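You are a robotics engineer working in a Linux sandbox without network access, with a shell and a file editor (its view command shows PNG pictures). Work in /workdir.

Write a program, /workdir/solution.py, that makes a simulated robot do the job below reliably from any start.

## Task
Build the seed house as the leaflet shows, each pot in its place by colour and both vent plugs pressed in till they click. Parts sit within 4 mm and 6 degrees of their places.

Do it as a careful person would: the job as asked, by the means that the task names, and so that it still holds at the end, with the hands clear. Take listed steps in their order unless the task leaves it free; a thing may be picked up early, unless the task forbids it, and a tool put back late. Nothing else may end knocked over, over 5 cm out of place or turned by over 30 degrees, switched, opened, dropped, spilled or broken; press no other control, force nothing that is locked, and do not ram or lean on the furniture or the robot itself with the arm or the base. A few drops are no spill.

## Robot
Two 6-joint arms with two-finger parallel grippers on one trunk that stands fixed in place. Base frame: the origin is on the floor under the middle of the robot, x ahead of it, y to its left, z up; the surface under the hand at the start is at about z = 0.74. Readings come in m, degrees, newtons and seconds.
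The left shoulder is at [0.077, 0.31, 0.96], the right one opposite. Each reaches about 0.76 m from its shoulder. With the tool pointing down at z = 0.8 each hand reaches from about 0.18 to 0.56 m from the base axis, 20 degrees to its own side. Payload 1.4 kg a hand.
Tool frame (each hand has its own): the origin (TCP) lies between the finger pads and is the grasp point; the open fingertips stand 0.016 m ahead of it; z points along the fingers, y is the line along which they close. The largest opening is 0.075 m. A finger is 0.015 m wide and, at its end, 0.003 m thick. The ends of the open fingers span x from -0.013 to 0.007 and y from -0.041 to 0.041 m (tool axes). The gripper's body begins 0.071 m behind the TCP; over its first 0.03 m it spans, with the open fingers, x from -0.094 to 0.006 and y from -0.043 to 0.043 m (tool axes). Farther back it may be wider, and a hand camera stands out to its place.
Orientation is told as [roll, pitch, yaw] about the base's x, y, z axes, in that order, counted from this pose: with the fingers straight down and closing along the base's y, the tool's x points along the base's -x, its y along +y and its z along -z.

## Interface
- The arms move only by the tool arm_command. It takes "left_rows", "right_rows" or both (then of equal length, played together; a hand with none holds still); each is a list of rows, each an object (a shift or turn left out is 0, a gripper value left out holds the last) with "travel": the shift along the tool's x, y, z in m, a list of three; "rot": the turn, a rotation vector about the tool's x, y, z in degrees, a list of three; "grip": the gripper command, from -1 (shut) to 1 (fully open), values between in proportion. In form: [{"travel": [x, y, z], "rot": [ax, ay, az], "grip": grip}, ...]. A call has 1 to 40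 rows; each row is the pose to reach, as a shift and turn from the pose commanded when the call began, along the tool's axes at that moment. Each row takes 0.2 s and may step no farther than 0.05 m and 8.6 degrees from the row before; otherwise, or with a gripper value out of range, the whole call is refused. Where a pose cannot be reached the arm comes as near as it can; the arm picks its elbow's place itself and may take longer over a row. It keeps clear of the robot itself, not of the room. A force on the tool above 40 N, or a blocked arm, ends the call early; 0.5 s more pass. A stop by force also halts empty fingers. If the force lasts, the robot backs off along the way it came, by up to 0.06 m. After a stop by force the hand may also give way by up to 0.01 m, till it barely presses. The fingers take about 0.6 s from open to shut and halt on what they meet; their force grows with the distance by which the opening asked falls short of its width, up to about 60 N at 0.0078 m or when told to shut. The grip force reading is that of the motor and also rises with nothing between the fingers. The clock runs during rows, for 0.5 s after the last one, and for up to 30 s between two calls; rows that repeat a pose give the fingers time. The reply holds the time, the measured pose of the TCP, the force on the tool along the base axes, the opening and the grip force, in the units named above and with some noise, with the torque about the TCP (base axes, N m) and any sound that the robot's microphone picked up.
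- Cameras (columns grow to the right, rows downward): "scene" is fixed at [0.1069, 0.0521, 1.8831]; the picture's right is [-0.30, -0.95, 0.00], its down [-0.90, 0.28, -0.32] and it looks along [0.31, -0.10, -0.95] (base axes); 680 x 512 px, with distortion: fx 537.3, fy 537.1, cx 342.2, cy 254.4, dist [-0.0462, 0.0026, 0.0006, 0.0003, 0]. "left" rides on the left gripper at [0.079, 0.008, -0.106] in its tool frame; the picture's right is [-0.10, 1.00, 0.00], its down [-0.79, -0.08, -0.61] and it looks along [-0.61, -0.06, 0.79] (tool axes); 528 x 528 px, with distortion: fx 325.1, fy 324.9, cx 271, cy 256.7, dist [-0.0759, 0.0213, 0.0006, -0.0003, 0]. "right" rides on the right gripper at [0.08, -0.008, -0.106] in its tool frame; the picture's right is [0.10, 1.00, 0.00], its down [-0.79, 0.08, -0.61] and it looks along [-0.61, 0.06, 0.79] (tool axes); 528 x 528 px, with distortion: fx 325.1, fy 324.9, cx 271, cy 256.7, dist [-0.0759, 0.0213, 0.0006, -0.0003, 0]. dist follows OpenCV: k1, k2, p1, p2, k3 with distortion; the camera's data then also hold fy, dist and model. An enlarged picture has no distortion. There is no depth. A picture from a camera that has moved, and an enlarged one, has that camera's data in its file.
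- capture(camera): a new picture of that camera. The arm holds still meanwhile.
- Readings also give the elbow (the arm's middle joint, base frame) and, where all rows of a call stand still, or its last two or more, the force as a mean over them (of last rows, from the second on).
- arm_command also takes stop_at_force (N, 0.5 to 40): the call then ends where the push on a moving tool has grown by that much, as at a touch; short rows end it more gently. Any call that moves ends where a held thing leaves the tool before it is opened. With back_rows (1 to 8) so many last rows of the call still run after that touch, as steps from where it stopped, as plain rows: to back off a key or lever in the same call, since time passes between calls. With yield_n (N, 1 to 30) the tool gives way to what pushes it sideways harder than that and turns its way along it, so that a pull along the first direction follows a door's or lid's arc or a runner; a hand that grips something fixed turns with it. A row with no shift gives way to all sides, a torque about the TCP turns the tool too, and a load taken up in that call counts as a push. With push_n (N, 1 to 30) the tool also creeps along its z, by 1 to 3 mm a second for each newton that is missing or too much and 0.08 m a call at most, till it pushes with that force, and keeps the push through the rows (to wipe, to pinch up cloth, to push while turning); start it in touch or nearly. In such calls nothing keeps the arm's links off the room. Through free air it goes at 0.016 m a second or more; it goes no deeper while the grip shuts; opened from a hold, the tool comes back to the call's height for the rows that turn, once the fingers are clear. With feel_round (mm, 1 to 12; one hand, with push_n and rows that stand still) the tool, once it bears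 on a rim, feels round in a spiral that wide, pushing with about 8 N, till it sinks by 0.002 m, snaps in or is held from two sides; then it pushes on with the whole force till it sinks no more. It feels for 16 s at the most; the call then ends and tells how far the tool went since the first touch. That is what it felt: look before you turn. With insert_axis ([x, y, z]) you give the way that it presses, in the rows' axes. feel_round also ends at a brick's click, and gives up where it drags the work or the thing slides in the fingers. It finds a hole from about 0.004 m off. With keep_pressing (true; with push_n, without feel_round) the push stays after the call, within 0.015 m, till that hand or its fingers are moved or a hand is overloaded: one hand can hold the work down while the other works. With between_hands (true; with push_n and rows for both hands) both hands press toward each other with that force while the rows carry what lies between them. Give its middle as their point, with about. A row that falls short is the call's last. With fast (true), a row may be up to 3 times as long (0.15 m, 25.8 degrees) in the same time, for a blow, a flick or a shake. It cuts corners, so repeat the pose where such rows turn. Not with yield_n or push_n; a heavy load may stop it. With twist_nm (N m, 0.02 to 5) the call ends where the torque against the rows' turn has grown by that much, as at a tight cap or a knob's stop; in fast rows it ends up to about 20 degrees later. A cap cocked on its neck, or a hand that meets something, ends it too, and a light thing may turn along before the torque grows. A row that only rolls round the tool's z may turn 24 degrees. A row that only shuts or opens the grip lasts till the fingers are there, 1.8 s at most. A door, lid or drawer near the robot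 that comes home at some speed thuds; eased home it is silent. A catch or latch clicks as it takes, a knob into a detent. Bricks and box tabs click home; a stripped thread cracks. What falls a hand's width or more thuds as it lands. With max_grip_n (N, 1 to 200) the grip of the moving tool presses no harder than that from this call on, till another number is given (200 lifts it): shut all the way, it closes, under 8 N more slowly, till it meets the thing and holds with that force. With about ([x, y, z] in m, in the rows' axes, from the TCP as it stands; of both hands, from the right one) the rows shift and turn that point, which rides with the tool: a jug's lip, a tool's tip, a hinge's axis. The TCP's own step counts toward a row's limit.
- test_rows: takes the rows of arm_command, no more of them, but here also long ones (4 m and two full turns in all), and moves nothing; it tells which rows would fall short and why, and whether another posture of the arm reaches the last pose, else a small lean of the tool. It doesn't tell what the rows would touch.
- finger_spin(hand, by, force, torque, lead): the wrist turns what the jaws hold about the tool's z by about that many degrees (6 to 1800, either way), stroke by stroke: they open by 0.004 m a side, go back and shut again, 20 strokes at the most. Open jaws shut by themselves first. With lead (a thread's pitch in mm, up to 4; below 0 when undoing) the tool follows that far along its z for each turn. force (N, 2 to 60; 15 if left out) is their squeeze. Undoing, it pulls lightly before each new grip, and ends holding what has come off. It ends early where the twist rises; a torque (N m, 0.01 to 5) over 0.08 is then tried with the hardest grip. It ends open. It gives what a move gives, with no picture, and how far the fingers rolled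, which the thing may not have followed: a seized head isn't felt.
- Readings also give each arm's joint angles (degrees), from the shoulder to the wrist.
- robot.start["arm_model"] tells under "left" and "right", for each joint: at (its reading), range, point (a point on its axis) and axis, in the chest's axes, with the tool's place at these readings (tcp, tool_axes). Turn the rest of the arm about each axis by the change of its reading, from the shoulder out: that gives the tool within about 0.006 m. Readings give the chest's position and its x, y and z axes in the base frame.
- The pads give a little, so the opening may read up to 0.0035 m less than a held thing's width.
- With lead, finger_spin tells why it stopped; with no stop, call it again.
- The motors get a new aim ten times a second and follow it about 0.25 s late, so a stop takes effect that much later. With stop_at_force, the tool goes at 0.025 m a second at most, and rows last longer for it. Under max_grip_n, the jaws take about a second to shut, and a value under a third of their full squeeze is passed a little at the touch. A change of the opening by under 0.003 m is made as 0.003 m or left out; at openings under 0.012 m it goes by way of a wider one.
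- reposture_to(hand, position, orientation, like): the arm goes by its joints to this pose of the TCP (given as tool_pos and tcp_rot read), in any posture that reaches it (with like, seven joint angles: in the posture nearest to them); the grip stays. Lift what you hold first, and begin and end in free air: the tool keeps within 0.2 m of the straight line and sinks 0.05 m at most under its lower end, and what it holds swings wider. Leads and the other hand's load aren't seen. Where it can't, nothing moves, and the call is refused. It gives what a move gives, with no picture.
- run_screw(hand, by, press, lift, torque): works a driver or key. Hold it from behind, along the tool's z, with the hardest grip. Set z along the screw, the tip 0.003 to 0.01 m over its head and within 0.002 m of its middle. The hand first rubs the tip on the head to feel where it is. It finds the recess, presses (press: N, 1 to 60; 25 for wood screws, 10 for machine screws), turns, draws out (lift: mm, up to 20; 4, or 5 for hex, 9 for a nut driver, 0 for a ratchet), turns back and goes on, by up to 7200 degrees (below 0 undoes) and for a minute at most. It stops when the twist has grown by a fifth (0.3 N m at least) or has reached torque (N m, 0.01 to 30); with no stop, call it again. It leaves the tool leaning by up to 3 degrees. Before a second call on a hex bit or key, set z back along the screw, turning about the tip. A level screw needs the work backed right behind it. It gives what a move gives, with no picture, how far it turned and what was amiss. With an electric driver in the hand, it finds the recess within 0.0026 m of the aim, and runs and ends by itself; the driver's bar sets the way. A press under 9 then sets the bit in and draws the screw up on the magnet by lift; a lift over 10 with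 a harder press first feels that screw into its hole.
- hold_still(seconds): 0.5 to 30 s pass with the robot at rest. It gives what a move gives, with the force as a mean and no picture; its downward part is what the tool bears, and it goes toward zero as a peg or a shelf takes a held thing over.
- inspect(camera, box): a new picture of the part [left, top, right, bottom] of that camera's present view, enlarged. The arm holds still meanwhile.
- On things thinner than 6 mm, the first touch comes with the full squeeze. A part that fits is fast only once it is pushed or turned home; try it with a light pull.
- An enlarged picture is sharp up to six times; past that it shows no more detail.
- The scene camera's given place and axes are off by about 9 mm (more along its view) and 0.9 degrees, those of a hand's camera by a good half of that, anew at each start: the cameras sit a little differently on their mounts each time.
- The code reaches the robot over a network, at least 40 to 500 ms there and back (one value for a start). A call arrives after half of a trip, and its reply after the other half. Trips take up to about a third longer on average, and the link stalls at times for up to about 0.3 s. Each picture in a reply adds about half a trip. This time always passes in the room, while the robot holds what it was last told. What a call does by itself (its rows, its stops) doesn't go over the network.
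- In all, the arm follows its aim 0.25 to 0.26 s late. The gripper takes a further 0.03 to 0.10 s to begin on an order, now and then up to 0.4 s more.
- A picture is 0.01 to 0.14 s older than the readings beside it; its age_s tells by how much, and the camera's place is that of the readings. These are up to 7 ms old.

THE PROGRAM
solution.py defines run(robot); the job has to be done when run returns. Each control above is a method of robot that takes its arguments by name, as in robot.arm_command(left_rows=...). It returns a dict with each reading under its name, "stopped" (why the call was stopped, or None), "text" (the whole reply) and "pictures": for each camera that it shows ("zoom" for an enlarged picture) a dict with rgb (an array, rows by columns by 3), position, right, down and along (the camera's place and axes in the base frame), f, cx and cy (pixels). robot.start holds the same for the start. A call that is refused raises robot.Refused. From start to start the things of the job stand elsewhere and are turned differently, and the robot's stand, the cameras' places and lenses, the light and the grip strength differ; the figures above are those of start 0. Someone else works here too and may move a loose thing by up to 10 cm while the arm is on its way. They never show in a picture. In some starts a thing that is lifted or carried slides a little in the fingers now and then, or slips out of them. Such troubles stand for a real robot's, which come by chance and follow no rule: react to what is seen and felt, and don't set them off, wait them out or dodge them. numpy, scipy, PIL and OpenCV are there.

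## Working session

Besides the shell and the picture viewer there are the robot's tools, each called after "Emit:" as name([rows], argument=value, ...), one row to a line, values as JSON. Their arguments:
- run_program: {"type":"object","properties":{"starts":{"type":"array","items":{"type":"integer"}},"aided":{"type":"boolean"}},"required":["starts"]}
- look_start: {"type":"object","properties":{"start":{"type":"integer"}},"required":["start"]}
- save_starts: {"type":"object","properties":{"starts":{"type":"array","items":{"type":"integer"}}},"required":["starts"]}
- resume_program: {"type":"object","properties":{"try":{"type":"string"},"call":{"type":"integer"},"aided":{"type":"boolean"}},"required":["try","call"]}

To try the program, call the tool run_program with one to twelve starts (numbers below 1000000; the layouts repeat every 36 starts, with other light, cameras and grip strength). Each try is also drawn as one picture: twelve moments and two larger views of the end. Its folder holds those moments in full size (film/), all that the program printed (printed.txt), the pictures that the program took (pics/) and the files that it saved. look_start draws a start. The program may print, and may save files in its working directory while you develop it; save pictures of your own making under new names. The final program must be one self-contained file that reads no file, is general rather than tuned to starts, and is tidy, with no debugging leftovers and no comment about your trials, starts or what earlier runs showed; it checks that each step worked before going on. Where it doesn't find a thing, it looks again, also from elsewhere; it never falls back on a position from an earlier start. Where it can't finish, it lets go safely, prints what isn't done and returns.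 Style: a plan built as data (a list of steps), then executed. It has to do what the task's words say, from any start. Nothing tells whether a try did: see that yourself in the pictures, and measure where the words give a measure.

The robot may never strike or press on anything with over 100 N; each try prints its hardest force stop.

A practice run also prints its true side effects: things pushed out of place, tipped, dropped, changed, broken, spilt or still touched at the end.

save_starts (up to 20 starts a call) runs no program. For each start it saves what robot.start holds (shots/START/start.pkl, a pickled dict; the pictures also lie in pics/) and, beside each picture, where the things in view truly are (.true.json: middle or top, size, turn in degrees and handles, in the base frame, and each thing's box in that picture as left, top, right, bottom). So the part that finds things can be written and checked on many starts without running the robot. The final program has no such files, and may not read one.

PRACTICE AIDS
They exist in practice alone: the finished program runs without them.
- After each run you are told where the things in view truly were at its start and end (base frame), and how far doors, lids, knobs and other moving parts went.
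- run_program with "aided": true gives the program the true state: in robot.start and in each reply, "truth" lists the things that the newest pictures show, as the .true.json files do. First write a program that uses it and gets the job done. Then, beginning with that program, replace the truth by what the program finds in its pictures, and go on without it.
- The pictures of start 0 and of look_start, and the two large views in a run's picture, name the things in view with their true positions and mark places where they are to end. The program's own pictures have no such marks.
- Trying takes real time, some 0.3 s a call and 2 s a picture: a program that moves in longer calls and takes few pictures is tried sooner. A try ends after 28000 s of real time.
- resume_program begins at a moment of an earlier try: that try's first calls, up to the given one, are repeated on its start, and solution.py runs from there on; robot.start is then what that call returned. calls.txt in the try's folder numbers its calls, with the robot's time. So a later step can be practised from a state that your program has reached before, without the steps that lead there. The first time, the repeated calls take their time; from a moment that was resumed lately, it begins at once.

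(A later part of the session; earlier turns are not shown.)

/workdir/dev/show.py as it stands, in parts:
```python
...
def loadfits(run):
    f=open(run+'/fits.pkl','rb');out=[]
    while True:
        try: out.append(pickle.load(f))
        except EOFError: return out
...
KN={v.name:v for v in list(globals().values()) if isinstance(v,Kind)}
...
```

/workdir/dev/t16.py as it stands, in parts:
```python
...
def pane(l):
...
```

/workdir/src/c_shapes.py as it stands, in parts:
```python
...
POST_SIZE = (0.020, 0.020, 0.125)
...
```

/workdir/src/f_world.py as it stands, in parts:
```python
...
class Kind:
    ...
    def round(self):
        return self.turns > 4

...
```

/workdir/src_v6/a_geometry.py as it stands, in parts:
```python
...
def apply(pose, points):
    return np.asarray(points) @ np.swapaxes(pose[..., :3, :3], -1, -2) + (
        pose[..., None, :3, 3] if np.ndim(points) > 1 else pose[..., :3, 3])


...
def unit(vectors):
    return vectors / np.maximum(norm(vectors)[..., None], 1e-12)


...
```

```bash
cd /workdir && cat dev/seg.py; python3 dev/seg.py 046_start126 "short pane" 6 | cut -c1-220 | head -120
```

```text
import sys,re
run,kind,least=sys.argv[1],sys.argv[2],int(sys.argv[3])
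segs=[];
for l in open(f'/workdir/runs/{run}/trace.txt'):
    if 'TAKE' in l: segs.append([])
    if segs: segs[-1].append(l.rstrip())
for s in segs:
    if kind in s[0] and sum(' dip ' in l for l in s)>=least:
        print(s[0]);prev=''
        for i,l in enumerate(s):
            if ' dip ' in l:
                f=lambda t:re.sub(r'\s+',' ',re.search(r'obs (\[.*?\])',t).group(1))
                a=[t for t in s[:i] if ' obs ' in t][-1];b=[t for t in s[i:] if ' obs ' in t]
                print(l.split()[0],f(a),re.sub(r'\s+',' ',a.split('miss')[1]),'>',f(b[0]) if b else '','IN' if b and 'IN' in b[0] else '',l.split('dip')[1])
            if 'home' in l or 'TROUBLE' in l or 'SEATED' in l: print(re.sub(r'\s+',' ',l))
 455 TAKE short pane left cost 0.04 lean 20 [ 0.46 -0.04] -> [0.31 0.24 0.77]
475 [ 1.4 -1.2 6.5 -0.6 -1.4 -0.1]  [-0.5 -0.9 -0.2] > [-3.4 0.1 -9.5 0.4 2.6 -0. ]   [-1.3  1.1 -0.8]
492 [ 1.2 -0.7 6.5 -0.4 -1.5 0. ]  [-0.6 -0.1 0.1] > [-3.2 0. -9.4 0.5 2.3 -0.1]   [-2.2 -0.8 -1.2]
507 [ 1.2 -1. 7.3 -1.1 -1.6 0.1]  [-0.7 -0.5 0.2] > [ -3.7 0.8 -11.6 0.1 3.1 0.5]   [-3.3  1.2 -2.2]
523 [ 1.5 0.1 6.4 -0.3 -1.5 -0.1]  [-0.4 1. -0.3] > [ -3.6 0.8 -12.1 0.7 3.2 0.6]   [-2.8 -0.2 -0.8]
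540 [ 0.3 -0.3 6.7 -0.8 -2. -0.1]  [-1.1 0.4 -0.2] > [ -3.9 0.7 -11.9 0.2 2.5 0.6]   [-2.5  1.  -1.2]
557 [ 4.6 -1. 7.3 -0.4 -2.2 0. ]  [ 1. -0.5 0.1] > [ -2.5 0.2 -13.5 0.9 2.9 -0.1]   [-1.1  1.1 -1.6]
574 [ 2.5 -0.4 6.6 -0.6 -1.6 -0. ]  [ 0. 0.3 -0.1] > [ -3.6 0.2 -13.8 0.6 3.4 0.1]   [-2.3  0.1 -1.9]
588 [ 0.6 -1.1 7.1 -0.5 -1.8 -0.2]  [-1. -0.7 -0.5] > [ -4. 0.1 -13.3 0.7 3. 0. ]   [-3.   0.7 -2.6]
605 [ 4.8 0.3 6.8 -0.5 -2.1 -0.1]  [ 1.2 1.3 -0.3] > [ 1.3 0.6 -13.5 0.6 2.6 -0.5]   [-3.3  1.  -3.2]
623 [ 0.1 -0.6 7.8 -0.6 -2.4 -0. ]  [-1.3 0.2 -0.1] > [ -4. 0.5 -13.3 0.5 2.5 0.4]   [-2.5  0.9 -1.6]
 634 TROUBLE the short pane does not go in
649 [ 1.6 -0.9 6.5 -0.4 -1.3 -0.1]  [-0.4 -0.4 -0.3] > [-2.4 -0.6 -7.7 0.5 2. -0.3]   [-1.6  0.  -0.3]
665 [ 1.2 -1.1 6.8 -0.7 -1.9 -0.1]  [-0.6 -0.7 -0.1] > [-3.4 0.7 -9.7 0.3 2.1 0.6]   [-4.4  0.1 -2. ]
682 [ 1.8 -0.6 6.8 -0.7 -1.3 -0.1]  [-0.4 -0.1 -0.3] > [-3. -0.8 -8.3 0.3 2.6 -0.7]   [-1.7 -0.2 -0.3]
697 [ 3.7 -0.4 6. -0.8 -2.1 0.1]  [0.7 0.2 0.2] > [ 9.4 0.2 1.6 -0.1 -1.8 1. ]   [-5.5  1.4  4.1]
714 [ 1.8 -0.2 7. -0.8 -1.5 -0.1]  [-0.4 0.5 -0.4] > [ 1.9 -0.3 -11.3 0.2 1.9 -0.7]   [-4.4 -0.5 -3. ]
730 [ 3.4 -0.9 7.5 -0.5 -1.5 -0.1]  [ 0.4 -0.3 -0.4] > [ 9.9 0.6 -0.5 -0.3 -0.8 1. ]   [-6.   0.7  6.9]
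753 [ 0.6 0.7 5.7 0.1 -0.6 0. ]  [-0.8 1.7 0. ] > [10. -0.6 2. 0.4 -1. 0.5]   [-5.2  2.3  6.8]
768 [ 1.3 -1.3 6.9 -0.4 -1.3 0.1]  [-0.6 -1. 0.2] > [ -3.4 0.4 -14. 0.9 3.6 0.4]   [-1.8 -1.6 -0.9]
786 [ 3.6 -0.2 7.5 -0.9 -1.4 0. ]  [0.4 0.5 0. ] > [ 8.8 0.4 3.1 -0.3 -0.8 0.9]   [-4.6  0.3  7.6]
803 [ 0.4 -0. 6.2 -0.6 -1.1 0.1]  [-1. 0.6 0.2] > [ -3.5 0.6 -13.9 0.4 3.5 0.3]   [-2.  -0.6 -2.2]
 807 TROUBLE the short pane does not go in
822 [ 1.6 -0.1 7. -0.4 -1. 0.3]  [-0.5 0.6 0.9] > [-2.3 -0.8 -8.6 0.4 2.6 -0.2]   [-2.9  0.5 -2.3]
839 [ 2.2 -1. 7.7 -1. -1.7 0.2]  [-0.3 -0.6 0.5] > [-2.1 -0.7 -8.7 -0. 2.1 -0. ]   [-3.3  0.1 -1.5]
859 [ 1.1 -0.7 6.8 -0.9 -0.7 0. ]  [-0.7 -0.3 0.1] > [ -2.7 0. -10.5 0. 3.3 0.6]   [ 0.7 -1.4 -0.1]
878 [ 1.4 -0. 6.3 -1.1 -1.5 -0.2]  [-0.4 0.6 -0.6] > [ 2.4 -0. -9.6 -0.4 1.4 -0.8]   [-2.2  0.7 -2.1]
896 [-0.3 -0.2 6.8 -0.7 -0.9 0.1]  [-1.4 0.5 0.2] > [ -2.7 0.3 -11.6 0.3 3. 0.8]   [-3.1  1.  -2.3]
914 [ 3.2 -0.7 7.8 -1.2 -1.4 0.3]  [ 0.2 -0.2 0.8] > [ -2.7 -0.8 -13.5 -0.1 3.8 0.1]   [-2.7  0.4 -3.1]
931 [ 1.7 0.2 6.3 -1.2 -2.1 0. ]  [-0.3 1. 0.1] > [ 2.3 -0.1 -11.2 -0.3 1.6 -0.5]   [-2.3 -0.1 -1.6]
948 [-0.1 -0.7 6. -0.4 -1.3 0.1]  [-1.1 -0.2 0.2] > [ 2.3 -0.1 -12.4 0.3 2.8 0.3]   [-0.3 -0.9  1.3]
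965 [ 4. -0.2 7. -0.7 -2.8 -0. ]  [ 0.7 0.5 -0.1] > [ 2.6 0.1 -12.5 0.5 0.9 -0.7]   [-1.7 -0.5 -1.8]
983 [-0.9 -0.2 6.5 -0.5 -1.2 -0. ]  [-1.7 0.4 -0. ] > [ 2.4 0.1 -12.8 0.3 2.7 0.5]   [-2.5  0.9 -1.4]
 994 TROUBLE the short pane does not go in
1010 [ 1.3 -0.4 6.8 -0.2 -1.4 0.1]  [-0.6 0.3 0.4] > [-2.6 0.2 -7.5 0.5 2.1 -0.1]   [-2.8  0.3 -1. ]
1025 [ 1.3 -0. 6.9 -0.5 -1.6 0. ]  [-0.6 0.8 0. ] > [-3.7 0.9 -8.9 0.6 2.5 0.5]   [-6.3  0.5 -4.7]
1040 [ 1.8 -1. 7.2 -0.7 -2. -0.1]  [-0.4 -0.6 -0.4] > [ -3.7 0.5 -10. 0.3 2.4 0.1]   [-2.9  1.3 -2.5]
1059 [ 2.6 -0.3 7.1 -0.3 -1.8 -0.2]  [ 0. 0.4 -0.6] > [ -3. 0.1 -10.7 0.6 2.5 -0.1]   [-1.9  0.3 -2.9]
1077 [ 0.1 -0.1 6.3 -0.7 -1.7 -0.1]  [-1.1 0.6 -0.3] > [ -3.5 0.7 -10.7 0.2 2.4 0.3]   [-2.   0.7 -1. ]
1092 [ 3. -0.5 7.1 -0.3 -1.8 -0.1]  [ 0.2 0.2 -0.2] > [ -3.5 0.8 -13.9 0.8 3.4 0.4]   [-3.5  0.7 -3.6]
1107 [ 1.5 0.4 7.3 -0.5 -2.1 -0.2]  [-0.6 1.4 -0.4] > [ -3.5 0.9 -11.8 0.6 2.8 0.5]   [-1.7  2.2 -2.1]
1123 [ 0.4 -1.5 6.5 -0.5 -1.6 -0.1]  [-1. -1.3 -0.2] > [ -3.7 0.2 -13. 0.6 3. 0. ]   [-2.4  0.9 -2. ]
1145 [ 2.9 0.4 7.3 -0.5 -1.8 0.1]  [0.2 1.4 0.2] > [ -3.5 0.1 -13.1 0.6 3.4 -0. ]   [-1.8  1.  -1.8]
1165 [ 0.1 0.1 6.8 -0.8 -1.8 0.1]  [-1.2 0.9 0.3] > [ -3.7 0.6 -12.7 0.1 2.7 0.2]   [-5.9  1.6 -3.9]
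1176 TROUBLE the short pane does not go in
1192 [ 1.3 -0.1 5.7 -0.4 -1.1 0. ]  [-0.4 0.5 0. ] > [-2.9 0.3 -7.6 0.4 2.4 -0.1]   [-3.3  1.  -2. ]
1210 [ 0.6 -0.4 7. -0.6 -1.5 0. ]  [-1. 0.3 0.1] > [-3.5 0.7 -8.7 0.3 2.6 0.1]   [-3.6  0.6 -3.3]
1228 [ 1.1 -0.5 7.2 -0.4 -1.5 0.1]  [-0.7 0.2 0.4] > [-3.5 0.7 -8.3 0.7 2.8 0.3]   [-3.5  1.5 -2.4]
1249 [ 2.1 -0.7 6.3 -0.5 -1.6 -0.1]  [-0.1 -0.2 -0.2] > [ -3.3 0.5 -10. 0.5 2.8 -0. ]   [-3.6  1.5 -2.3]
1267 [-0.2 -0.6 7.1 -0.5 -1.4 -0. ]  [-1.4 0. -0.1] > [ -3.7 0.4 -11.8 0.5 3. 0.1]   [-4.9  1.1 -4.7]
1282 [ 3.8 -1.1 6.7 -0.3 -1.2 0.1]  [ 0.7 -0.7 0.2] > [ -2.9 0.3 -13. 0.8 3.5 -0.1]   [-2.5  0.  -0.8]
1300 [ 3. -0.7 7.7 -0.8 -1.9 -0.1]  [ 0.1 -0. -0.4] > [ -3.4 0.4 -12.2 0.3 3.1 -0. ]   [-2.7  1.1 -2.1]
1320 [ 1.8 -1.1 7.1 -0.7 -1.9 -0. ]  [-0.4 -0.7 -0. ] > [ -3.5 0.6 -12.8 0.4 3.1 0.1]   [-2.9  0.2 -2.1]
1339 [ 4.3 -0.4 7.3 -0.3 -1.6 -0.1]  [ 0.8 0.3 -0.4] > [ -2.8 0.3 -12.3 0.8 3.3 -0.1]   [-4.2  0.8 -2.5]
1355 [-1.1 -0.3 6.8 -0.6 -1.2 -0.3]  [-1.8 0.4 -0.8] > [ -3.9 0.5 -11.3 0.4 3.1 0.1]   [-2.2  0.8 -3.3]
1365 TROUBLE the short pane does not go in
1381 [ 2.4 -0.3 6.7 -0.3 -1.5 0. ]  [0. 0.3 0. ] > [-1.9 0.3 -6.8 0.4 1.8 -0. ] IN  [-2.2  1.2 -1.9]
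1385 home True [-0.7 -0.1 1.5 0. 0.2 -0.1]
1388 SEATED short pane [-0.3 1.1 0.9 -0.1 0.2 -0.4]
```

```bash
cd /workdir && cat dev/full.py dev/mk.sh; cat dev/harness.py
```

```text
def _watch(name):
    f=globals()[name]
    def g(world,arm,seat):
        eye,o=f(world,arm,seat)
        def observe(*d):
            old=arm.in_hand;mouth,inside=o(*d);note('   obs',mm(inverse(mouth)@arm.load.pose),'new',mm(inverse(old)@arm.in_hand)[:3],'miss',miss(arm,arm.joints,mouth).round(1),'IN' if inside else '');return mouth,inside
        return eye,observe
    globals()[name]=g
for n in('watch_pane','watch_roof','watch_own'): _watch(n)
traced('dip',lambda r,arm,h:note('   dip',arm.force))
traced('seen_offset',lambda r,W,eye,t,seat:note('  SEATED',t,None if r is None else mm(r)))
traced('close_on',lambda r,W,arm,t,g:note('  closed',arm.opening,'off',mm(inverse(inverse(g))@arm.in_hand)))
traced('push_home',lambda r,arm,m:note('   home',r,mm(inverse(m@shift(z=-arm.load.kind.depth))@arm.tool@arm.in_hand)))
traced('press',lambda r,W,arm,p,t:note('  CLICK'))
traced('find_again',lambda r,W,t:note('  FOUND',t,t.pose[:3,3].round(3).tolist(),tilt(t.pose).round()))
_let_go=let_go
def let_go(arm): note('  let go',arm.force,(arm.aim-arm.read).round(1));_let_go(arm)
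_carry=carry
def carry(W,t,ins):
    if t.arm:
        note('TAKE',t.thing,t.arm.side,'cost %.2f lean %.0f'%(t.cost,tilt(t.grip@DOWN)),t.thing.pose[:2,3],'->',t.goal[:3,3]);save_state(W,'s%d'%CALLS[0])
    _carry(W,t,ins)
_slide_base=slide_base
def slide_base(W,arm,grip,path):
    note('SLIDE',arm.side,path[0,:2,3],heading(path[0]).round(),path[-1,:2,3],heading(path[-1]).round(),'lean',tilt(grip@DOWN).round());save_state(W,'s%d'%CALLS[0]);_slide_base(W,arm,grip,path);note('  slid',mm(inverse(path[-1])@W.base.pose))
_attempt=attempt
def attempt(W,step):
    note('STEP',step.text,'cpu',round(time.process_time()-T0))
    r=_attempt(W,step)
    if W.base: save_state(W,'s%d'%CALLS[0])
    return r
_run=run;T0=time.process_time()
def run(robot):
    try: _run(Counted(robot))
    except Exception: note(traceback.format_exc());raise
    note('END cpu',round(time.process_time()-T0))
#!/bin/bash
cd /workdir; cat src/[a-y]_*.py dev/harness.py "$@" > solution.py; python3 -c "import ast;ast.parse(open('solution.py').read())"
import pickle,time,json,sys,os,traceback
np.set_printoptions(precision=2,suppress=True,linewidth=170)
def mm(T): return (untwist(T)*np.r_[[1000]*3,[57.3]*3]).round(1)
def note(*a): print('%4d'%CALLS[0],*a,file=open('trace.txt','a'))
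CALLS=[0];FITS=[0];WORLD=[]
def kind_of(shape): return next((v.name for v in list(globals().values()) if isinstance(v,Kind) and v.shape is shape),'?')
_fit_pose=fit_pose
def fit_pose(pictures,shape,guess,doubt,blinds=(),tries=4):
    fit=_fit_pose(pictures,shape,guess,doubt,blinds,tries);name=kind_of(shape)
    note('      fit',name,round(fit.agreement,2),fit.points,mm(inverse(guess)@fit.pose),'#%d'%FITS[0])
    ps=[{k:v for k,v in vars(p).items() if k not in('maps','rgb')}|{'rgb':cv2.imencode('.jpg',p.rgb,[cv2.IMWRITE_JPEG_QUALITY,95])[1]} for p in pictures]
    pickle.dump(dict(pics=ps,kind=name,shape=vars(shape) if name=='?' else None,guess=guess,doubt=doubt,fit=fit.pose,agreement=fit.agreement,blinds=list(blinds)),open('fits.pkl','ab'));FITS[0]+=1
    return fit
def all_kinds(): return {v.name:v for v in globals().values() if isinstance(v,Kind)}
def save_state(W,name):
    st=dict(arms={h:{k:v for k,v in vars(a).items() if k not in('robot','load','reply')} for h,a in W.arms.items()},load={h:W.things.index(a.load) if a.load else None for h,a in W.arms.items()},
        things=[dict(vars(t),kind=t.kind.name,size=t.kind.blocks[0].size) for t in W.things],calls=CALLS[0],table=W.table)
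    pickle.dump(st,open(name+'.pkl','wb'));note('STATE',name)
def load_state(robot,path):
    st=pickle.load(open(path,'rb'));W=World(robot);K=all_kinds();W.things=[]
    for t in st['things']:
        size=t.pop('size');W.things.append(Thing(**dict(t,kind=K.get(t['kind']) or fixture(t['kind'],size))))
    CALLS[0]=st['calls'];W.base=W.all(BASE)[0];W.table=st['table']
    for h,a in W.arms.items():
        a.__dict__.update(st['arms'][h]);a.load=None if st['load'][h] is None else W.things[st['load'][h]]
    return W
class Counted:
    def __init__(s,r): s.r=r;s.start=r.start;s.Refused=r.Refused
    def __getattr__(s,k):
        f=getattr(s.r,k)
        def g(**kw):
            CALLS[0]+=1;r=f(**kw)
            odd=[l for l in r['text'].split('\n') if l and not l.startswith(('left_','right_','chest','time_s','left joints','right joints'))] if k not in('capture','inspect') else []
            if odd or r['stopped']: note('  !',k,r['stopped'],odd)
            return r
        return g
_init=Trouble.__init__
def _trouble(self,*a): note('  TROUBLE',*a);_init(self,*a)
Trouble.__init__=_trouble
def traced(name,show):
    f=globals()[name]
    def g(*a,**k):
        r=f(*a,**k);show(r,*a,**k);return r
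    globals()[name]=g
```

```bash
cd /workdir && cat src/c_shapes.py; diff <(sed -n '/def watch_pane/,/^def watch_roof/p' src_v6/h_skills.py) <(sed -n '/def watch_pane/,/^def watch_roof/p' src/h_skills.py); diff <(sed -n '/def watch_pane/,/^def watch_roof/p' src_v5/h_skills.py) <(sed -n '/def watch_pane/,/^def watch_roof/p' src/h_skills.py)
```

```text
# ---------------------------------------------------------------- shapes of the parts

def box(size, x=0.0, y=0.0, z=0.0):
    """Planes of a box whose underside is centred on x, y, z."""
    normals = np.vstack([np.eye(3), -np.eye(3)])
    middle = np.array([x, y, z + size[2] / 2])
    return np.c_[normals, normals @ middle + np.abs(normals) @ size / 2]


def hull(points):
    """Planes of the convex solid around some points."""
    return np.unique(ConvexHull(points).equations.round(7), axis=0) * [1, 1, 1, -1]


def placed(solids, pose, grown=0.0):
    normals = [solid[:, :3] @ pose[:3, :3].T for solid in solids]
    return [np.c_[turned, solid[:, 3] + turned @ pose[:3, 3] + grown]
            for solid, turned in zip(solids, normals)]


def stroke(start, end, step):
    """Points and directions along a straight edge, clear of its ends."""
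    start, end = np.array(start, float), np.array(end, float)
    length = norm(end - start)
    trim = min(0.001, length / 4)
    count = int((length - 2 * trim) / step) + 1
    along = trim + (length - 2 * trim) * (np.arange(count) + 0.5) / count
    way = (end - start) / length
    return np.c_[start + np.outer(along, way), np.tile(way, (count, 1))]


def chain(corners, step):
    return np.vstack([stroke(a, b, step) for a, b in zip(corners, corners[1:])])


def outline(corners, step):
    return chain(corners + corners[:1], step)


def rectangle(length, width, x=0.0, y=0.0, z=0.0):
    return [(x + i * length / 2, y + j * width / 2, z)
            for i, j in ((-1, -1), (1, -1), (1, 1), (-1, 1))]


def box_edges(size, step, x=0.0, y=0.0, z=0.0):
    low, high = rectangle(*size[:2], x, y, z), rectangle(*size[:2], x, y, z + size[2])
    return np.vstack([outline(low, step), outline(high, step)]
                     + [stroke(a, b, step) for a, b in zip(low, high)])


def circle(radius, x=0.0, y=0.0, z=0.0, count=28):
    angles = np.arange(count) * 2 * np.pi / count
    cos, sin = np.cos(angles), np.sin(angles)
    return np.c_[x + radius * cos, y + radius * sin, z + 0 * cos, -sin, cos, 0 * cos]


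@dataclass
class Shape:
    """A kind of part, in a frame at the middle of its underside."""
    edges: np.ndarray  # rows of a point and a direction
    solids: list       # convex pieces that hide what is behind them
    cones: tuple = ()  # round pieces, whose outlines depend on the eye
    green: tuple = ()  # points inside thin green bars, which edges alone easily mistake
    plain: bool = False  # its inner edges hardly show

    def seen_edges(self, eye):
        edges = [self.edges]
        for low_radius, high_radius, low, high in self.cones:
            radius = low_radius + (high_radius - low_radius) * (eye[2] - low) / (high - low)
            cos = radius / max(norm(eye[:2]), 1e-6)
            for side in (-1, 1) if abs(cos) < 0.95 else ():
                angle = np.arctan2(eye[1], eye[0]) + side * np.arccos(cos)
                out = np.array([np.cos(angle), np.sin(angle)])
                edges.append(stroke([*low_radius * out, low], [*high_radius * out, high], 0.003))
        return np.vstack(edges)


def joined(parts):
    """One shape from shapes and their poses."""
    edges = [np.c_[apply(pose, shape.edges[:, :3]), shape.edges[:, 3:] @ pose[:3, :3].T]
             for shape, pose in parts]
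    return Shape(np.vstack(edges), [s for shape, pose in parts for s in placed(shape.solids, pose)])


def round_shape(cones, circles, plain=False):
    """From cut cones (lower and upper radius, lower and upper height) and sharp circles."""
    solids = [hull(np.vstack([circle(r0, z=z0, count=16), circle(r1, z=z1, count=16)])[:, :3])
              for r0, r1, z0, z1 in cones]
    return Shape(np.vstack([circle(r, z=z) for r, z in circles]), solids, cones, plain=plain)


BASE_SIZE = (0.250, 0.190, 0.028)
ROOF_SIZE = (0.238, 0.178, 0.0122)
HANDLE_SIZE = (0.050, 0.014, 0.024)
POST_SIZE = (0.020, 0.020, 0.125)
PANE_THICKNESS, PANE_HEIGHT = 0.003, 0.100
POT_HOLES = [(x, y) for y in (0.032, -0.032) for x in (-0.064, 0.0, 0.064)]
SOCKETS = [(x, y) for y in (0.075, -0.075) for x in (-0.105, 0.105)]
VENTS = [(-0.0675, 0.0), (0.0675, 0.0)]


def base_shape():
    mouth = BASE_SIZE[2] - 0.0009
    edges = [box_edges(BASE_SIZE, 0.007)]
    edges += [circle(0.0198, x, y, mouth, 20) for x, y in POT_HOLES]
    edges += [outline(rectangle(0.0216, 0.0216, x, y, mouth), 0.004) for x, y in SOCKETS]
    return Shape(np.vstack(edges), [box((*BASE_SIZE[:2], mouth))])


def roof_shape():
    top = ROOF_SIZE[2]
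    edges = [box_edges(ROOF_SIZE, 0.007)]
    edges += [outline(rectangle(0.208, 0.042, 0, y, top), 0.007) for y in (-0.043, 0.043)]
    edges += [circle(0.013, x, y, top - 0.0003) for x, y in VENTS]
    return Shape(np.vstack(edges), [box((*ROOF_SIZE[:2], top - 0.0004)), box(HANDLE_SIZE, z=top)])


def post_shape():
    half, groove, core, low, high = 0.010, 0.0021, 0.005, 0.0010, POST_SIZE[2] - 0.0010
    section = [(half, -half), (half, -groove), (core, -groove), (core, groove), (half, groove),
               (half, half)]
    upright = [stroke((half, y, low), (half, y, high), 0.005) for y in (-groove, groove, half)]
    ends = [chain([(x, y, z) for x, y in section], 0.0015) for z in (low, high)]
    side = np.vstack(upright + ends)
    rib = box((half - groove, half - groove, high - low), *[(half + groove) / 2] * 2, low)
    quarters = turn('z', np.arange(4) * 90)
    return Shape(np.vstack([np.c_[apply(q, side[:, :3]), apply(q, side[:, 3:])] for q in quarters]),
                 [box((2 * core, 2 * core, high - low), z=low)]
                 + [placed([rib], quarter)[0] for quarter in quarters])


def pane_shape(length):
    end, top, bar, cut = length / 2, PANE_HEIGHT, 0.009, 0.003
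    rim = [(cut - end, top), (-end, top - cut), (-end, cut), (cut - end, 0), (end - cut, 0),
           (end, cut), (end, top - cut), (end - cut, top)]
    window = [(bar - end, bar), (end - bar, bar), (end - bar, top - bar), (bar - end, top - bar)]
    faces = (-PANE_THICKNESS / 2, PANE_THICKNESS / 2)
    edges = [outline([(x, y, z) for x, z in corners], 0.002)
             for corners in (rim, window) for y in faces]
    solids = [box((length - 2 * cut, PANE_THICKNESS, bar), z=z) for z in (0, top - bar)]
    solids += [box((bar, PANE_THICKNESS, top - 2 * cut), x, z=cut)
               for x in (bar / 2 - end, end - bar / 2)]
    spine = [(side * (end - 0.002), 0, z - 0.002)
             for side, z in ((-1, 0.04), (-1, top), (1, top), (1, 0.04))]
    return Shape(np.vstack(edges), solids, green=chain(spine, 0.005)[:, :3])


def pot_shape():
    return round_shape([(0.0158, 0.0166, 0, 0.002), (0.0166, 0.0205, 0.002, 0.036),
                        (0.022, 0.022, 0.036, 0.046)],
                       [(0.0158, 0), (0.022, 0.036), (0.022, 0.046), (0.0202, 0.046)])


def plug_shape():
    return round_shape([(0.018, 0.018, 0.006, 0.0085), (0.011, 0.011, 0.009, 0.0235)],
                       [(0.018, 0.006), (0.017, 0.009), (0.011, 0.0235), (0.0095, 0.025)], True)


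# A finger, in the tool's axes with y counted outward from its inner face.
FINGER_BACK = [(-0.0355, 0, -0.027), (-0.0251, 0, -0.011), (-0.0174, 0, 0.001), (-0.0093, 0, 0.010),
               (-0.0044, 0, 0.0154)]
FINGER_FRONT = [(0.007, 0.0025, 0.0146), (0.007, 0.0038, 0.007), (0.007, 0.0054, -0.002),
                (0.007, 0.0073, -0.013), (0.007, 0.0132, -0.027)]
FINGER_SLICES = [(0.0152, -0.005, 0.003), (0.001, -0.0174, 0.005), (-0.013, -0.0265, 0.0075),
                 (-0.035, -0.043, 0.016), (-0.050, -0.064, 0.023), (-0.075, -0.094, 0.026)]


def on_fingers(points, opening):
    return [(np.array(points) + [0, opening / 2, 0]) * [1, side, 1] for side in (-1, 1)]


def finger_shape():
    """The outline of the open fingers as the hand's own camera sees it."""
    fingers = on_fingers(FINGER_BACK + FINGER_FRONT, OPENING)
    return Shape(np.vstack([chain(finger, 0.0016) for finger in fingers]), [])


def gripper_solids(opening):
    slices = [[(x, y, z) for x in (back, 0.007) for y in (0, thick)]
              for z, back, thick in FINGER_SLICES]
    pieces = [piece for i, j in ((0, 2), (2, 4), (4, 5))
              for piece in on_fingers(slices[i] + slices[j], opening)]
    return [hull(piece) for piece in pieces] + [box((0.1, 0.09, 0.045), -0.044, 0, -0.101)]


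WRIST_SOLIDS = [box((0.08, 0.08, 0.17), -0.044, 0, -0.27),
                box((0.11, 0.045, 0.045), 0.05, 0, -0.145)]


def hand_balls(opening):
    """Balls (middle, radius) that trace the fingers, the gripper's body and the camera."""
    z, back, thick = np.array(FINGER_SLICES[::-1]).T
    points = [(x, y, level)
              for level in (0.015, 0.008, 0.001, -0.008, -0.018, -0.03, -0.042, -0.055)
              for x in np.linspace(np.interp(level, z, back), 0.007, 3 if level > -0.02 else 5)
              for y in (0, np.interp(level, z, thick))]
    fingers = np.vstack(on_fingers(points, opening))
    body = [(x, y, -0.078, 0.022) for x in (-0.08, -0.044, -0.01) for y in (-0.033, 0, 0.033)]
    stalk = [(x, 0, -0.124, 0.012) for x in (0.005, 0.03, 0.05)] + [(0.077, 0, -0.122, 0.024)]
    wrist = [(-0.044, 0, level, 0.036) for level in (-0.115, -0.145, -0.175)]
    return np.vstack([np.c_[fingers, np.zeros(len(fingers))], body, stalk, wrist])


17c17
<         inside = (np.abs(along).max() < 0.0092 and np.ptp(along) < 0.017
---
>         inside = (np.ptp(along) - max(np.abs(along).min(), 0.005) < 0.0092
17c17
<         inside = (np.abs(along).max() < 0.0092 and np.ptp(along) < 0.017
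---
>         inside = (np.ptp(along) - max(np.abs(along).min(), 0.005) < 0.0092
```

```bash
cd /workdir && awk '$1>=455 && $1<=500' runs/046_start126/trace.txt | cut -c1-200; ls dev
```

```text
 455       fit base 0.94 64 [-2.9  0.3  0.9  0.1 -0.   0.1] #238
 455       fit short pane 0.76 170 [ 0.3 -0.3  1.   0.3 -0.4  0.4] #239
 455   SEATED short pane [ 0.3 -0.3  1.   0.3 -0.4  0.4]
 455 TAKE short pane left cost 0.04 lean 20 [ 0.46 -0.04] -> [0.31 0.24 0.77]
 455 STATE s455
 458       fit short pane 0.78 305 [ 0.1  3.6  0.4 -0.1  0.  -1.2] #240
 460   closed 0.0019 off [ 2.5  0.   4.5 -0.  -0.4  0.1]
 466       fit base 0.8 132 [-4.2  0.1  1.6 -0.1  0.3  0.2] #241
 466       fit short pane 0.97 625 [ 1.3 -2.3  0.6 -0.2 -0.7 -0.7] #242
 466       fit post 0.96 254 [ 0.1 -0.   0.3  0.1 -0.2  0.4] #243
 466       fit post 0.97 202 [-0.3 -0.2  0.1 -0.1 -0.7 -0.2] #244
 466    obs [-0.3 -3.  22.  -0.1 -0.5 -1.5] new [ 1.3 -2.3  0.6] miss [-3.8 -1.6 -4. ] 
 474       fit base 0.84 130 [-4.1  0.   1.6 -0.1  0.3  0.2] #245
 474       fit short pane 0.97 680 [ 0.4 -0.3  0.6 -0.1 -0.  -0.1] #246
 474       fit post 0.92 254 [ 0.1  0.1  0.1  0.  -0.3  0.4] #247
 474       fit post 0.97 192 [-0.2 -0.1  0.1 -0.1 -0.7 -0.3] #248
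 474    obs [ 1.4 -1.2  6.5 -0.6 -1.4 -0.1] new [ 0.4 -0.3  0.6] miss [-0.5 -0.9 -0.2] 
 475    dip [-1.3  1.1 -0.8]
 478       fit base 0.81 129 [-4.3  0.4  1.2 -0.1  0.3  0.1] #249
 478       fit short pane 0.95 710 [ 0.1 -0.5  0.2  0.   0.  -0. ] #250
 478       fit post 0.95 261 [ 0.2 -0.   0.3  1.7 -0.3  0.3] #251
 478       fit post 0.97 194 [-0.2 -0.2  0.1 -0.2 -0.6 -0.1] #252
 478    obs [-3.4  0.1 -9.5  0.4  2.6 -0. ] new [ 0.1 -0.5  0.2] miss [ 0.3 -1.3 -0.1] 
 485       fit base 0.8 129 [-4.4  0.6  1.2 -0.1  0.3  0.1] #253
 485       fit short pane 0.97 677 [-0.8 -0.4  0.3  0.   0.1  0.1] #254
 485       fit post 0.94 248 [ 0.1 -0.1  0.5  0.  -0.1  0.3] #255
 485       fit post 0.97 193 [-0.3 -0.3  0.2 -0.2 -0.5 -0. ] #256
 485    obs [-0.1 -1.   8.1 -0.5 -1.7 -0. ] new [-0.8 -0.4  0.3] miss [-1.5 -0.4 -0. ] 
 491       fit base 0.77 128 [-4.4  0.5  1.3 -0.1  0.3  0.1] #257
 491       fit short pane 0.97 686 [ 0.3 -0.1 -0.1 -0.   0.  -0.1] #258
 491       fit post 0.92 251 [ 0.2 -0.   0.5 -0.  -0.2  0.3] #259
 491       fit post 0.97 195 [-0.3 -0.2  0.2 -0.2 -0.5  0. ] #260
 491    obs [ 1.2 -0.7  6.5 -0.4 -1.5  0. ] new [ 0.3 -0.1 -0.1] miss [-0.6 -0.1  0.1] 
 492    dip [-2.2 -0.8 -1.2]
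 495       fit base 0.74 128 [-4.1  0.1  1.7 -0.   0.3  0.1] #261
 495       fit short pane 0.97 697 [ 0.6  0.4 -0.1 -0.1  0.   0. ] #262
 495       fit post 0.95 250 [ 0.2  0.1  0.3  1.2 -0.6  0.6] #263
 495       fit post 0.95 195 [-0.2 -0.1  0.1 -0.3 -1.1 -0. ] #264
 495    obs [-3.2  0.  -9.4  0.5  2.3 -0.1] new [ 0.6  0.4 -0.1] miss [ 0.3 -1.4 -0.2] 
 500       fit base 0.77 128 [-4.1  0.1  1.8 -0.   0.3  0.1] #265
 500       fit short pane 0.97 680 [ 0.3  0.6 -0.3  0.1 -0.1  0. ] #266
 500       fit post 0.93 246 [ 0.2  0.2  0.3 -0.1 -0.3  0.5] #267
 500       fit post 0.97 201 [-0.1 -0.1  0.1 -0.2 -0.9 -0.1] #268
 500    obs [-0.3  0.8  5.2 -0.3 -1.   0. ] new [ 0.3  0.6 -0.3] miss [-1.1  1.9  0.1] 
colours.py
dims.py
dips.py
dry.py
dryall.sh
e1.py
e2.py
e3.py
e4.py
edges.pkl
edges2.pkl
ends.py
fits.pkl
fits2.pkl
found0.pkl
found1.pkl
found10.pkl
found11.pkl
found12.pkl
found13.pkl
found14.pkl
found15.pkl
found16.pkl
found17.pkl
found18.pkl
found19.pkl
found2.pkl
found20.pkl
found21.pkl
found22.pkl
found23.pkl
found3.pkl
found4.pkl
found5.pkl
found6.pkl
found7.pkl
found8.pkl
found9.pkl
full.py
harness.py
k0.py
kin0.py
layouts.pkl
layouts.py
leaf0.py
lib.py
lin.pkl
mk.sh
montage.py
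ortho.py
p.py
panelooks.pkl
panes.py
plot.py
reach.py
redo.py
seg.py
show.py
sub.py
t1.py
t10.py
t11.py
t12.py
t13.py
t14.py
t15.py
t16.py
t17.py
t18.py
t19.py
t2.py
t20.py
t21.py
t22.py
t23.py
t24.py
t25.py
t26.py
t27.py
t28.py
t29.py
t3.py
t30.py
t31.py
t32.py
t33.py
t34.py
t35.py
t36.py
t37.py
t38.py
t39.py
t4.py
t40.py
t41.py
t42.py
t43.py
t44.py
t45.py
t46.py
t47.py
t48.py
t49.py
t5.py
t50.py
t51.py
t52.py
t6.py
t7.py
t8.py
t9.py
top.py
v0.py
x1.py
x10.py
x11.py
x12.py
x13.py
x2.py
x3.py
x4.py
x5.py
x6.py
x7.py
x8.py
x9.py
xfer.py
```

```bash
cd /workdir && grep -n "PANE\b\|PANES\|pane_kind\|def pane" src/f_world.py | head -20; sed -n 1,80p src/f_world.py; cat dev/panes.py; cat dev/show.py
```

```text
65:def pane_kind(name, length):
97:PANES = LONG_PANE, SHORT_PANE = pane_kind('long pane', 0.198), pane_kind('short pane', 0.138)
# ---------------------------------------------------------------- kinds of parts, and the table

@dataclass
class Block:
    """A box, with rounded upright edges, that the arms keep away from."""
    size: tuple
    z: float = 0.0
    rounding: float = 0.0

    def distance(self, points):
        beyond = np.abs(points - [0, 0, self.z + self.size[2] / 2]) - np.array(self.size) / 2
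        x, y, z = beyond[..., 0] + self.rounding, beyond[..., 1] + self.rounding, beyond[..., 2]
        flat = np.hypot(np.maximum(x, 0), np.maximum(y, 0)) + np.minimum(np.maximum(x, y), 0)
        flat -= self.rounding
        return np.hypot(np.maximum(flat, 0), np.maximum(z, 0)) + np.minimum(np.maximum(flat, z), 0)

    def balls(self):
        if self.rounding:
            points = np.vstack([circle(self.rounding, z=self.z + z, count=10)
                                for z in (0, self.size[2])])
        else:
            points = np.vstack([box_edges(self.size, 0.022, z=self.z)[:, :3]] + [
                rectangle(*self.size[:2], z=self.z + z) for z in (0, self.size[2])])
        return np.c_[points[:, :3], np.zeros(len(points))]


@dataclass(eq=False)
class Kind:
    name: str
    shape: Shape
    blocks: list
    turns: int = 1        # it looks the same after a full turn divided by this
    width: float = 0.0    # the least between fingers that hold it
    opening: float = 0.0  # of the fingers that come to it or leave it
    depth: float = 0.0    # how far it sinks into its place
    play: tuple = ()      # how closely it is lined up for that: along, across (m), yaw (degrees)
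    grips: np.ndarray = field(default_factory=lambda: np.zeros((0, 4, 4)))

    @property
    def round(self):
        return self.turns > 4

    def doubt(self, covariance):
        """The covariance without a turn that would not show."""
        kept = [1, 1, 1, 1, 1, not self.round]
        return covariance * np.outer(kept, kept)

    def alike(self, pose):
        """All poses in which the part would look as it does in this one."""
        return pose @ turn('z', np.arange(self.turns) * 360 / self.turns)

    def balls(self):
        return np.vstack([block.balls() for block in self.blocks])

    def add_grips(self, points, leans, yaw=0):
        """Adds the grips at these points, leaning along the fingers' faces, that fit the part."""
        grips = np.array([shift(*point) @ turn('z', yaw) @ turn('y', -lean) @ DOWN
                          for point in points for lean in leans])
        balls = hand_balls(self.opening)
        room = np.min([block.distance(apply(grips, balls[:, :3])) - balls[:, 3]
                       for block in self.blocks], (0, 2))
        self.grips = np.concatenate([self.grips, grips[room > 0.0015]])


def pane_kind(name, length):
    kind = Kind(name, pane_shape(length), [Block((length, PANE_THICKNESS, PANE_HEIGHT))],
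                turns=2, width=PANE_THICKNESS, opening=0.022, depth=0.1017,
                play=(0.002, 0.0007, 0.05 / length))
    offsets = np.linspace(-1, 1, 9) * (length / 2 - 0.025)
    kind.add_grips([(x, 0, PANE_HEIGHT - 0.012) for x in offsets], range(-30, 56, 5))
    return kind


def fixture(name, size):
    return Kind(name, Shape(box_edges(size, 0.007), [box(size)]), [Block(size)])


def zone(name, size):
    """A space to keep out of, which hides nothing."""
    return Kind(name, Shape(np.zeros((0, 6)), []), [Block(size)])
exec(open('/workdir/dev/show.py').read().split("if __name__")[0])
out=[]
for d in sorted(glob.glob('runs/034_start*'))+['runs/033_start0']:
    F=loadfits(d)
    for i,e in enumerate(F):
        if 'pane' in e['kind'] and e['guess'][2,3]<0.76: out.append((d[-7:],i,e))
pickle.dump(out,open('dev/panelooks.pkl','wb'));print(len(out))
for d,i,e in out:
    eye=apply(inverse(e['guess']),e['pics'][0]['pose'][:3,3])
    if abs(eye[1])<.03: print(d[-2:],i,e['kind'][0],'%.2f'%e['agreement'],(untwist(inverse(e['guess'])@e['fit'])*np.r_[[1000]*3,[57.3]*3]).round().astype(int).tolist(),end=' | ')
exec(open('/workdir/dev/lib.py').read())
def loadfits(run):
    f=open(run+'/fits.pkl','rb');out=[]
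    while True:
        try: out.append(pickle.load(f))
        except EOFError: return out
def pics_of(e):
    ps=[]
    for d in e['pics']:
        p=Picture.__new__(Picture);p.__dict__.update(d);p.rgb=cv2.imdecode(d['rgb'],1);p.maps={};ps.append(p)
    return ps
KN={v.name:v for v in list(globals().values()) if isinstance(v,Kind)}
def shape_of(e): return Shape(**e['shape']) if e['shape'] else KN[e['kind']].shape
if __name__=='__main__':
    F=loadfits(sys.argv[1]);ims=[]
    for a in sys.argv[2:]:
        crop=a.endswith('c');raw=a.endswith('r');i=int(a.rstrip('cr'));e=F[i];sh=shape_of(e)
        for p in pics_of(e):
            p.blinds=p.blinds+e['blinds']
            im=draw(p,[] if raw else [(sh,e['guess'],(0,160,255)),(sh,e['fit'],(255,0,255))],2)
            if crop:
                u=p.project(apply(e['fit'],sh.edges[:,:3]))*2;c=(u.min(0)+u.max(0))/2;h=int(min(np.ptp(u,axis=0).max()*.8+30,528));im=cv2.getRectSubPix(im,(2*h,2*h),tuple(np.clip(c,h,1056-h)))
            im=cv2.resize(im,(528,528),interpolation=cv2.INTER_AREA);cv2.putText(im,f"{i} {e['kind']} {e['agreement']:.2f}",(5,20),0,.6,(255,255,0),2);ims.append(im)
    save(ims,'a',3)
```

```bash
cd /workdir && cat > dev/inside.py <<'EOF'
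exec(open('/workdir/dev/show.py').read().split("if __name__")[0])
import re
rows=[]
for d in sys.argv[1:]:
    F=loadfits(d);L=open(d+'/trace.txt').read().split('\n')
    for n,l in enumerate(L):
        if ' obs ' in l and 'fit post' in L[n-1] and 'fit post' in L[n-2] and 'pane' in L[n-3]:
            i=int(L[n-1].split('#')[1]);pane,posts=F[i-2],[F[i-1],F[i]]
            heads=np.array([apply(p['fit'],[0,0,POST_SIZE[2]]) for p in posts]);feet=np.array([p['fit'][:3,3] for p in posts])
            x=unit((heads[1]-heads[0])*[1,1,0]);R=np.array([x,np.cross([0,0,1],x),[0,0,1]])
            length=KN[pane['kind']].blocks[0].size[0]
            ends=apply(pane['fit'],np.outer([-.5,.5],[length,0,0]))
            if (ends[1]-ends[0])@x<0: ends=ends[::-1]
            a,c,h=((ends-heads)@R.T).T*1000
            if h.max()<-3:
                lean=((heads-feet)@R.T)[:,0]*1000
                print(d[-12:],l.split()[0],'#%d'%(i-2),pane['kind'][0],'along',a.round(1),'ptp %.1f'%np.ptp(a),'across',c.round(1),'h',h.round(1),'lean',lean.round(1),'IN' if 'IN' in l else '')
EOF
python3 dev/inside.py runs/046_start126 runs/046_start110 runs/046_start135 runs/046_start127 runs/046_start129 runs/046_start117 | awk 'NR<=14 || !/start126/' 
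```

```text
046_start126 374 #193 l along [ 7.2 -9. ] ptp 16.1 across [0.4 0.9] h [-8.4 -5.8] lean [-2.7  1.5] IN
046_start126 411 #208 l along [ 5.8 -7.9] ptp 13.6 across [-0.5 -0.4] h [ -9.5 -11.2] lean [-1.7  0.5] IN
046_start126 436 #223 s along [ 4.9 -9.8] ptp 14.8 across [0.3 0.2] h [ -9.3 -11.3] lean [-2.3  0.1] 
046_start126 451 #235 s along [ 5.  -8.7] ptp 13.7 across [0.1 0.1] h [-10.6 -12.4] lean [-1.5 -0. ] IN
046_start126 478 #250 s along [  4.7 -11.4] ptp 16.1 across [0.1 0. ] h [ -7.6 -13.7] lean [-3.6  0.5] 
046_start126 495 #262 s along [  4.4 -10.8] ptp 15.2 across [ 0.1 -0. ] h [ -7.8 -13.3] lean [-2.7  0.7] 
046_start126 510 #274 s along [  4.9 -12.2] ptp 17.1 across [0.2 1.3] h [ -9.  -16.6] lean [-4.9  0.3] 
046_start126 526 #286 s along [  4.7 -11.8] ptp 16.5 across [0.1 1.5] h [ -9.4 -17.1] lean [-4.2  0.5] 
046_start126 543 #298 s along [  4.6 -12.5] ptp 17.1 across [-0.   1.4] h [ -9.9 -16.1] lean [-4.8  0.6] 
046_start126 560 #310 s along [ 4.8 -9.9] ptp 14.6 across [0.2 0.1] h [-11.3 -18. ] lean [-2.1  0.7] 
046_start126 577 #322 s along [  4.7 -12. ] ptp 16.7 across [0.1 0.2] h [-10.9 -19. ] lean [-4.1  0.7] 
046_start126 591 #334 s along [  4.6 -12.7] ptp 17.3 across [0.  0.2] h [-10.9 -18. ] lean [-4.6  0.7] 
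046_start126 608 #346 s along [ 9.8 -7.2] ptp 17.0 across [ 1.1 -0. ] h [-11.5 -17.7] lean [-4.5  0.7] 
046_start126 626 #358 s along [  4.7 -12.6] ptp 17.3 across [-0.   0.9] h [-11.5 -17.5] lean [-4.8  0.6] 
046_start110 410 #192 l along [ 7.1 -7.4] ptp 14.5 across [0.8 0.5] h [-6.  -5.7] lean [-2.5 -0.2] IN
046_start110 436 #207 l along [ 3.6 -9.4] ptp 13.0 across [0.3 0.6] h [ -8.  -12.9] lean [-0.4  0.7] IN
046_start110 468 #226 s along [ 6.5 -7.7] ptp 14.2 across [-0.3  0.2] h [-8.8 -9.8] lean [-0.1  1.7] IN
046_start110 494 #241 s along [  4.9 -10.3] ptp 15.2 across [ 0.3 -1.2] h [-10.  -10.9] lean [-0.2  2.4] 
046_start110 505 #249 s along [  4.6 -10.8] ptp 15.3 across [ 0.2 -1. ] h [ -8.8 -11.8] lean [0.1 2.9] 
046_start110 522 #261 s along [  4.8 -11. ] ptp 15.8 across [ 0.3 -1.4] h [-11.8 -14.1] lean [-0.5  2.5] 
046_start110 546 #277 s along [  4.4 -12.5] ptp 16.9 across [-0.1 -0.9] h [-11.4 -17.5] lean [-2.   2.4] 
046_start110 563 #289 s along [  4.3 -14.9] ptp 19.2 across [-0.5  0.4] h [-11.9 -14.8] lean [-3.3  3.4] 
046_start110 578 #301 s along [  4.7 -10.3] ptp 15.0 across [ 0.1 -1.2] h [-13.4 -16.7] lean [-0.1  2.2] 
046_start110 607 #325 s along [  5. -11.] ptp 16.0 across [ 0.3 -1.2] h [-14.1 -16.2] lean [-1.5  1.8] 
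046_start110 624 #337 s along [ 9.9 -9.3] ptp 19.2 across [ 1.2 -1.2] h [-11.6 -14.5] lean [-4.7  1.8] 
046_start110 641 #349 s along [10.3 -2.7] ptp 12.9 across [0.1 1.8] h [-10.2  -8.2] lean [0.  0.1] 
046_start110 667 #365 s along [ 1.5 -8.6] ptp 10.1 across [-1.4 -1. ] h [-5.7 -6.9] lean [ 1.1 -1.5] 
046_start110 681 #377 s along [ 4.7 -6.9] ptp 11.6 across [0.3 0.3] h [-7.7 -9.5] lean [1.2 0.5] IN
046_start135 393 #213 l along [ 4.4 -5.5] ptp 9.9 across [-0.8  0.2] h [-6.9 -5.9] lean [1.  0.5] IN
046_start135 419 #228 l along [ 5.5 -8.5] ptp 14.0 across [0.6 0.6] h [ -7.6 -10.2] lean [-1.7  0.7] IN
046_start135 446 #244 s along [ 5.1 -7.7] ptp 12.7 across [-0.7 -0.4] h [-7.2 -8.8] lean [-1.1 -0.3] IN
046_start135 527 #307 s along [11.7 -7.7] ptp 19.4 across [-0.5  0.7] h [ -8.1 -10.8] lean [0.9 7.5] 
046_start135 552 #327 s along [11.5 -6.6] ptp 18.1 across [-0.2  1. ] h [-12.2 -16. ] lean [2.7 8.2] 
046_start135 579 #347 s along [13.2 -6.5] ptp 19.7 across [-0.6  0.9] h [-11.9 -15.5] lean [2.4 9.8] 
046_start135 594 #359 s along [  6.8 -11.4] ptp 18.2 across [ 1.4 -0.6] h [-11.7 -14. ] lean [3.7 9.7] 
046_start135 628 #383 s along [ 5.2 -9. ] ptp 14.2 across [0.  0.2] h [ -8.1 -11.2] lean [-2.8 -0.2] IN
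046_start127 338 #183 l along [ 4.8 -8.2] ptp 13.0 across [0.2 0.2] h [-10.1 -11.5] lean [-0.3  0.1] IN
046_start127 374 #207 l along [ 5.4 -9.7] ptp 15.1 across [-0.1  0.1] h [ -6.8 -12.1] lean [-2.9  0.2] 
046_start127 391 #219 l along [10.7 -6.7] ptp 17.3 across [ 1.5 -0. ] h [ -8.8 -12.4] lean [-5.4  0.2] 
046_start127 407 #231 l along [10.1 -7.4] ptp 17.5 across [-0.   0.3] h [ -5.8 -12.7] lean [-5.6  0.4] 
046_start127 425 #243 l along [  5.8 -10.5] ptp 16.3 across [-0.6 -0.4] h [-10.4 -14.9] lean [-3.7  0.4] 
046_start127 442 #255 l along [  6.1 -11.8] ptp 17.9 across [-0.8  1.9] h [-11.  -17.5] lean [-5.5  0.3] 
046_start127 458 #267 l along [ 5.5 -9.6] ptp 15.2 across [-0.3 -0.2] h [-10.9 -20. ] lean [-2.7  0.4] 
046_start127 475 #279 l along [  5.9 -11.9] ptp 17.8 across [-0.6  1.6] h [-10.7 -19.5] lean [-5.6  0.2] 
046_start127 490 #291 l along [  5.6 -11.8] ptp 17.4 across [-0.2  1.2] h [ -9.2 -19.8] lean [-5.3  0.2] 
046_start127 506 #303 l along [10.7 -6.8] ptp 17.6 across [ 1. -0.] h [ -9.8 -15.6] lean [-5.6  0.3] 
046_start127 517 #311 l along [  6.  -11.8] ptp 17.8 across [-0.5  0.9] h [-10.  -15.9] lean [-5.8  0.4] 
046_start127 535 #323 l along [  4.7 -10.8] ptp 15.5 across [0.2 0.4] h [ -6.8 -15. ] lean [-3.6  0.7] 
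046_start127 550 #335 l along [ 4.7 -9.8] ptp 14.5 across [0.2 0.6] h [ -7.6 -13.2] lean [-2.4  0.7] 
046_start127 564 #347 l along [ 4.7 -8.6] ptp 13.4 across [0.3 0.5] h [ -8.5 -13.5] lean [-1.1  1. ] IN
046_start127 594 #367 s along [ 8.6 -5.4] ptp 14.0 across [-1.5 -1.7] h [-5.1 -5.5] lean [-1.2  0.8] 
046_start127 603 #375 s along [ 6.9 -8.5] ptp 15.4 across [-0.9 -0.9] h [ -9.3 -10.9] lean [-2.8  0.4] IN
046_start127 639 #397 s along [ 3.8 -8.8] ptp 12.5 across [-0.9 -0.2] h [ -6.4 -11.2] lean [-0.2  0.2] IN
046_start129 309 #213 l along [ 4.6 -7. ] ptp 11.6 across [0.5 0.4] h [ -9.9 -11.7] lean [1.1 0.6] IN
046_start129 336 #228 l along [ 5.8 -7.7] ptp 13.5 across [0.  0.5] h [ -7.  -11.1] lean [-1.7 -0.1] IN
046_start129 381 #263 s along [ 4.8 -8.9] ptp 13.8 across [1.  0.8] h [-11.  -12.3] lean [1.7 3.3] IN
046_start129 411 #280 s along [  4.4 -11. ] ptp 15.4 across [0.4 0.1] h [ -8.5 -12.4] lean [-1.8  1.3] 
046_start129 421 #288 s along [  4.6 -10.5] ptp 15.1 across [0.5 0.1] h [ -8.6 -12.3] lean [-1.5  1.4] 
046_start129 438 #300 s along [  4.7 -10.4] ptp 15.1 across [0.6 0.1] h [-10.1 -13.9] lean [-1.4  1.4] 
046_start129 452 #312 s along [ 4.6 -9.9] ptp 14.5 across [ 0.5 -0.1] h [-10.5 -15.1] lean [-0.4  1.8] 
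046_start129 467 #324 s along [  4.3 -12.9] ptp 17.1 across [-0.  -0.1] h [-12.  -16.2] lean [-3.1  2. ] 
046_start129 495 #348 s along [  4.4 -11.1] ptp 15.4 across [ 0.2 -0.1] h [-11.8 -17.4] lean [-1.9  1.5] 
046_start129 510 #360 s along [  4.5 -12.6] ptp 17.2 across [0.1 0.1] h [-12.3 -18.7] lean [-3.5  1.6] 
046_start129 524 #372 s along [ 4.4 -9.7] ptp 14.1 across [ 0.2 -0.3] h [-12.7 -18.3] lean [-0.1  1.7] IN
046_start129 550 #387 s along [ 5.1 -7.7] ptp 12.7 across [0.8 0.2] h [-6.8 -9.6] lean [-2.7 -1.6] IN
046_start117 286 #167 l along [ 6.  -7.9] ptp 13.9 across [0.3 0.7] h [-10.3 -13.2] lean [-1.5  0.6] IN
046_start117 317 #186 l along [ 6.4 -8.9] ptp 15.3 across [0.8 1.1] h [ -7.2 -14.5] lean [-3.1  0.4] IN
046_start117 345 #203 s along [ 5.8 -8.8] ptp 14.6 across [ 0.1 -0.3] h [ -9.5 -10.2] lean [-1.3  1. ] IN
046_start117 371 #218 s along [ 8.3 -9.8] ptp 18.1 across [-0.7  0.9] h [ -7.5 -10.4] lean [-1.9  4. ] 
046_start117 386 #230 s along [  8.4 -11.3] ptp 19.7 across [-1.1  0.7] h [ -8.7 -10.8] lean [-3.   4.2] 
046_start117 401 #242 s along [  8.5 -11.4] ptp 20.0 across [-1.1  0.7] h [ -8.7 -12.8] lean [-3.4  4. ] 
046_start117 416 #254 s along [  3.6 -12.3] ptp 15.9 across [0.6 0.7] h [-11.  -15.2] lean [0.2 3.8] 
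046_start117 429 #262 s along [  8.6 -10.7] ptp 19.4 across [0.4 0.8] h [-11.1 -16. ] lean [-3.4  3.4] 
046_start117 460 #282 s along [  3.9 -10.3] ptp 14.2 across [0.4 0.8] h [-12.6 -15.8] lean [0.8 2.7] IN
```

```bash
cd /workdir && python3 dev/show.py runs/046_start126 250 251 252r
```

```text
(no output)
```

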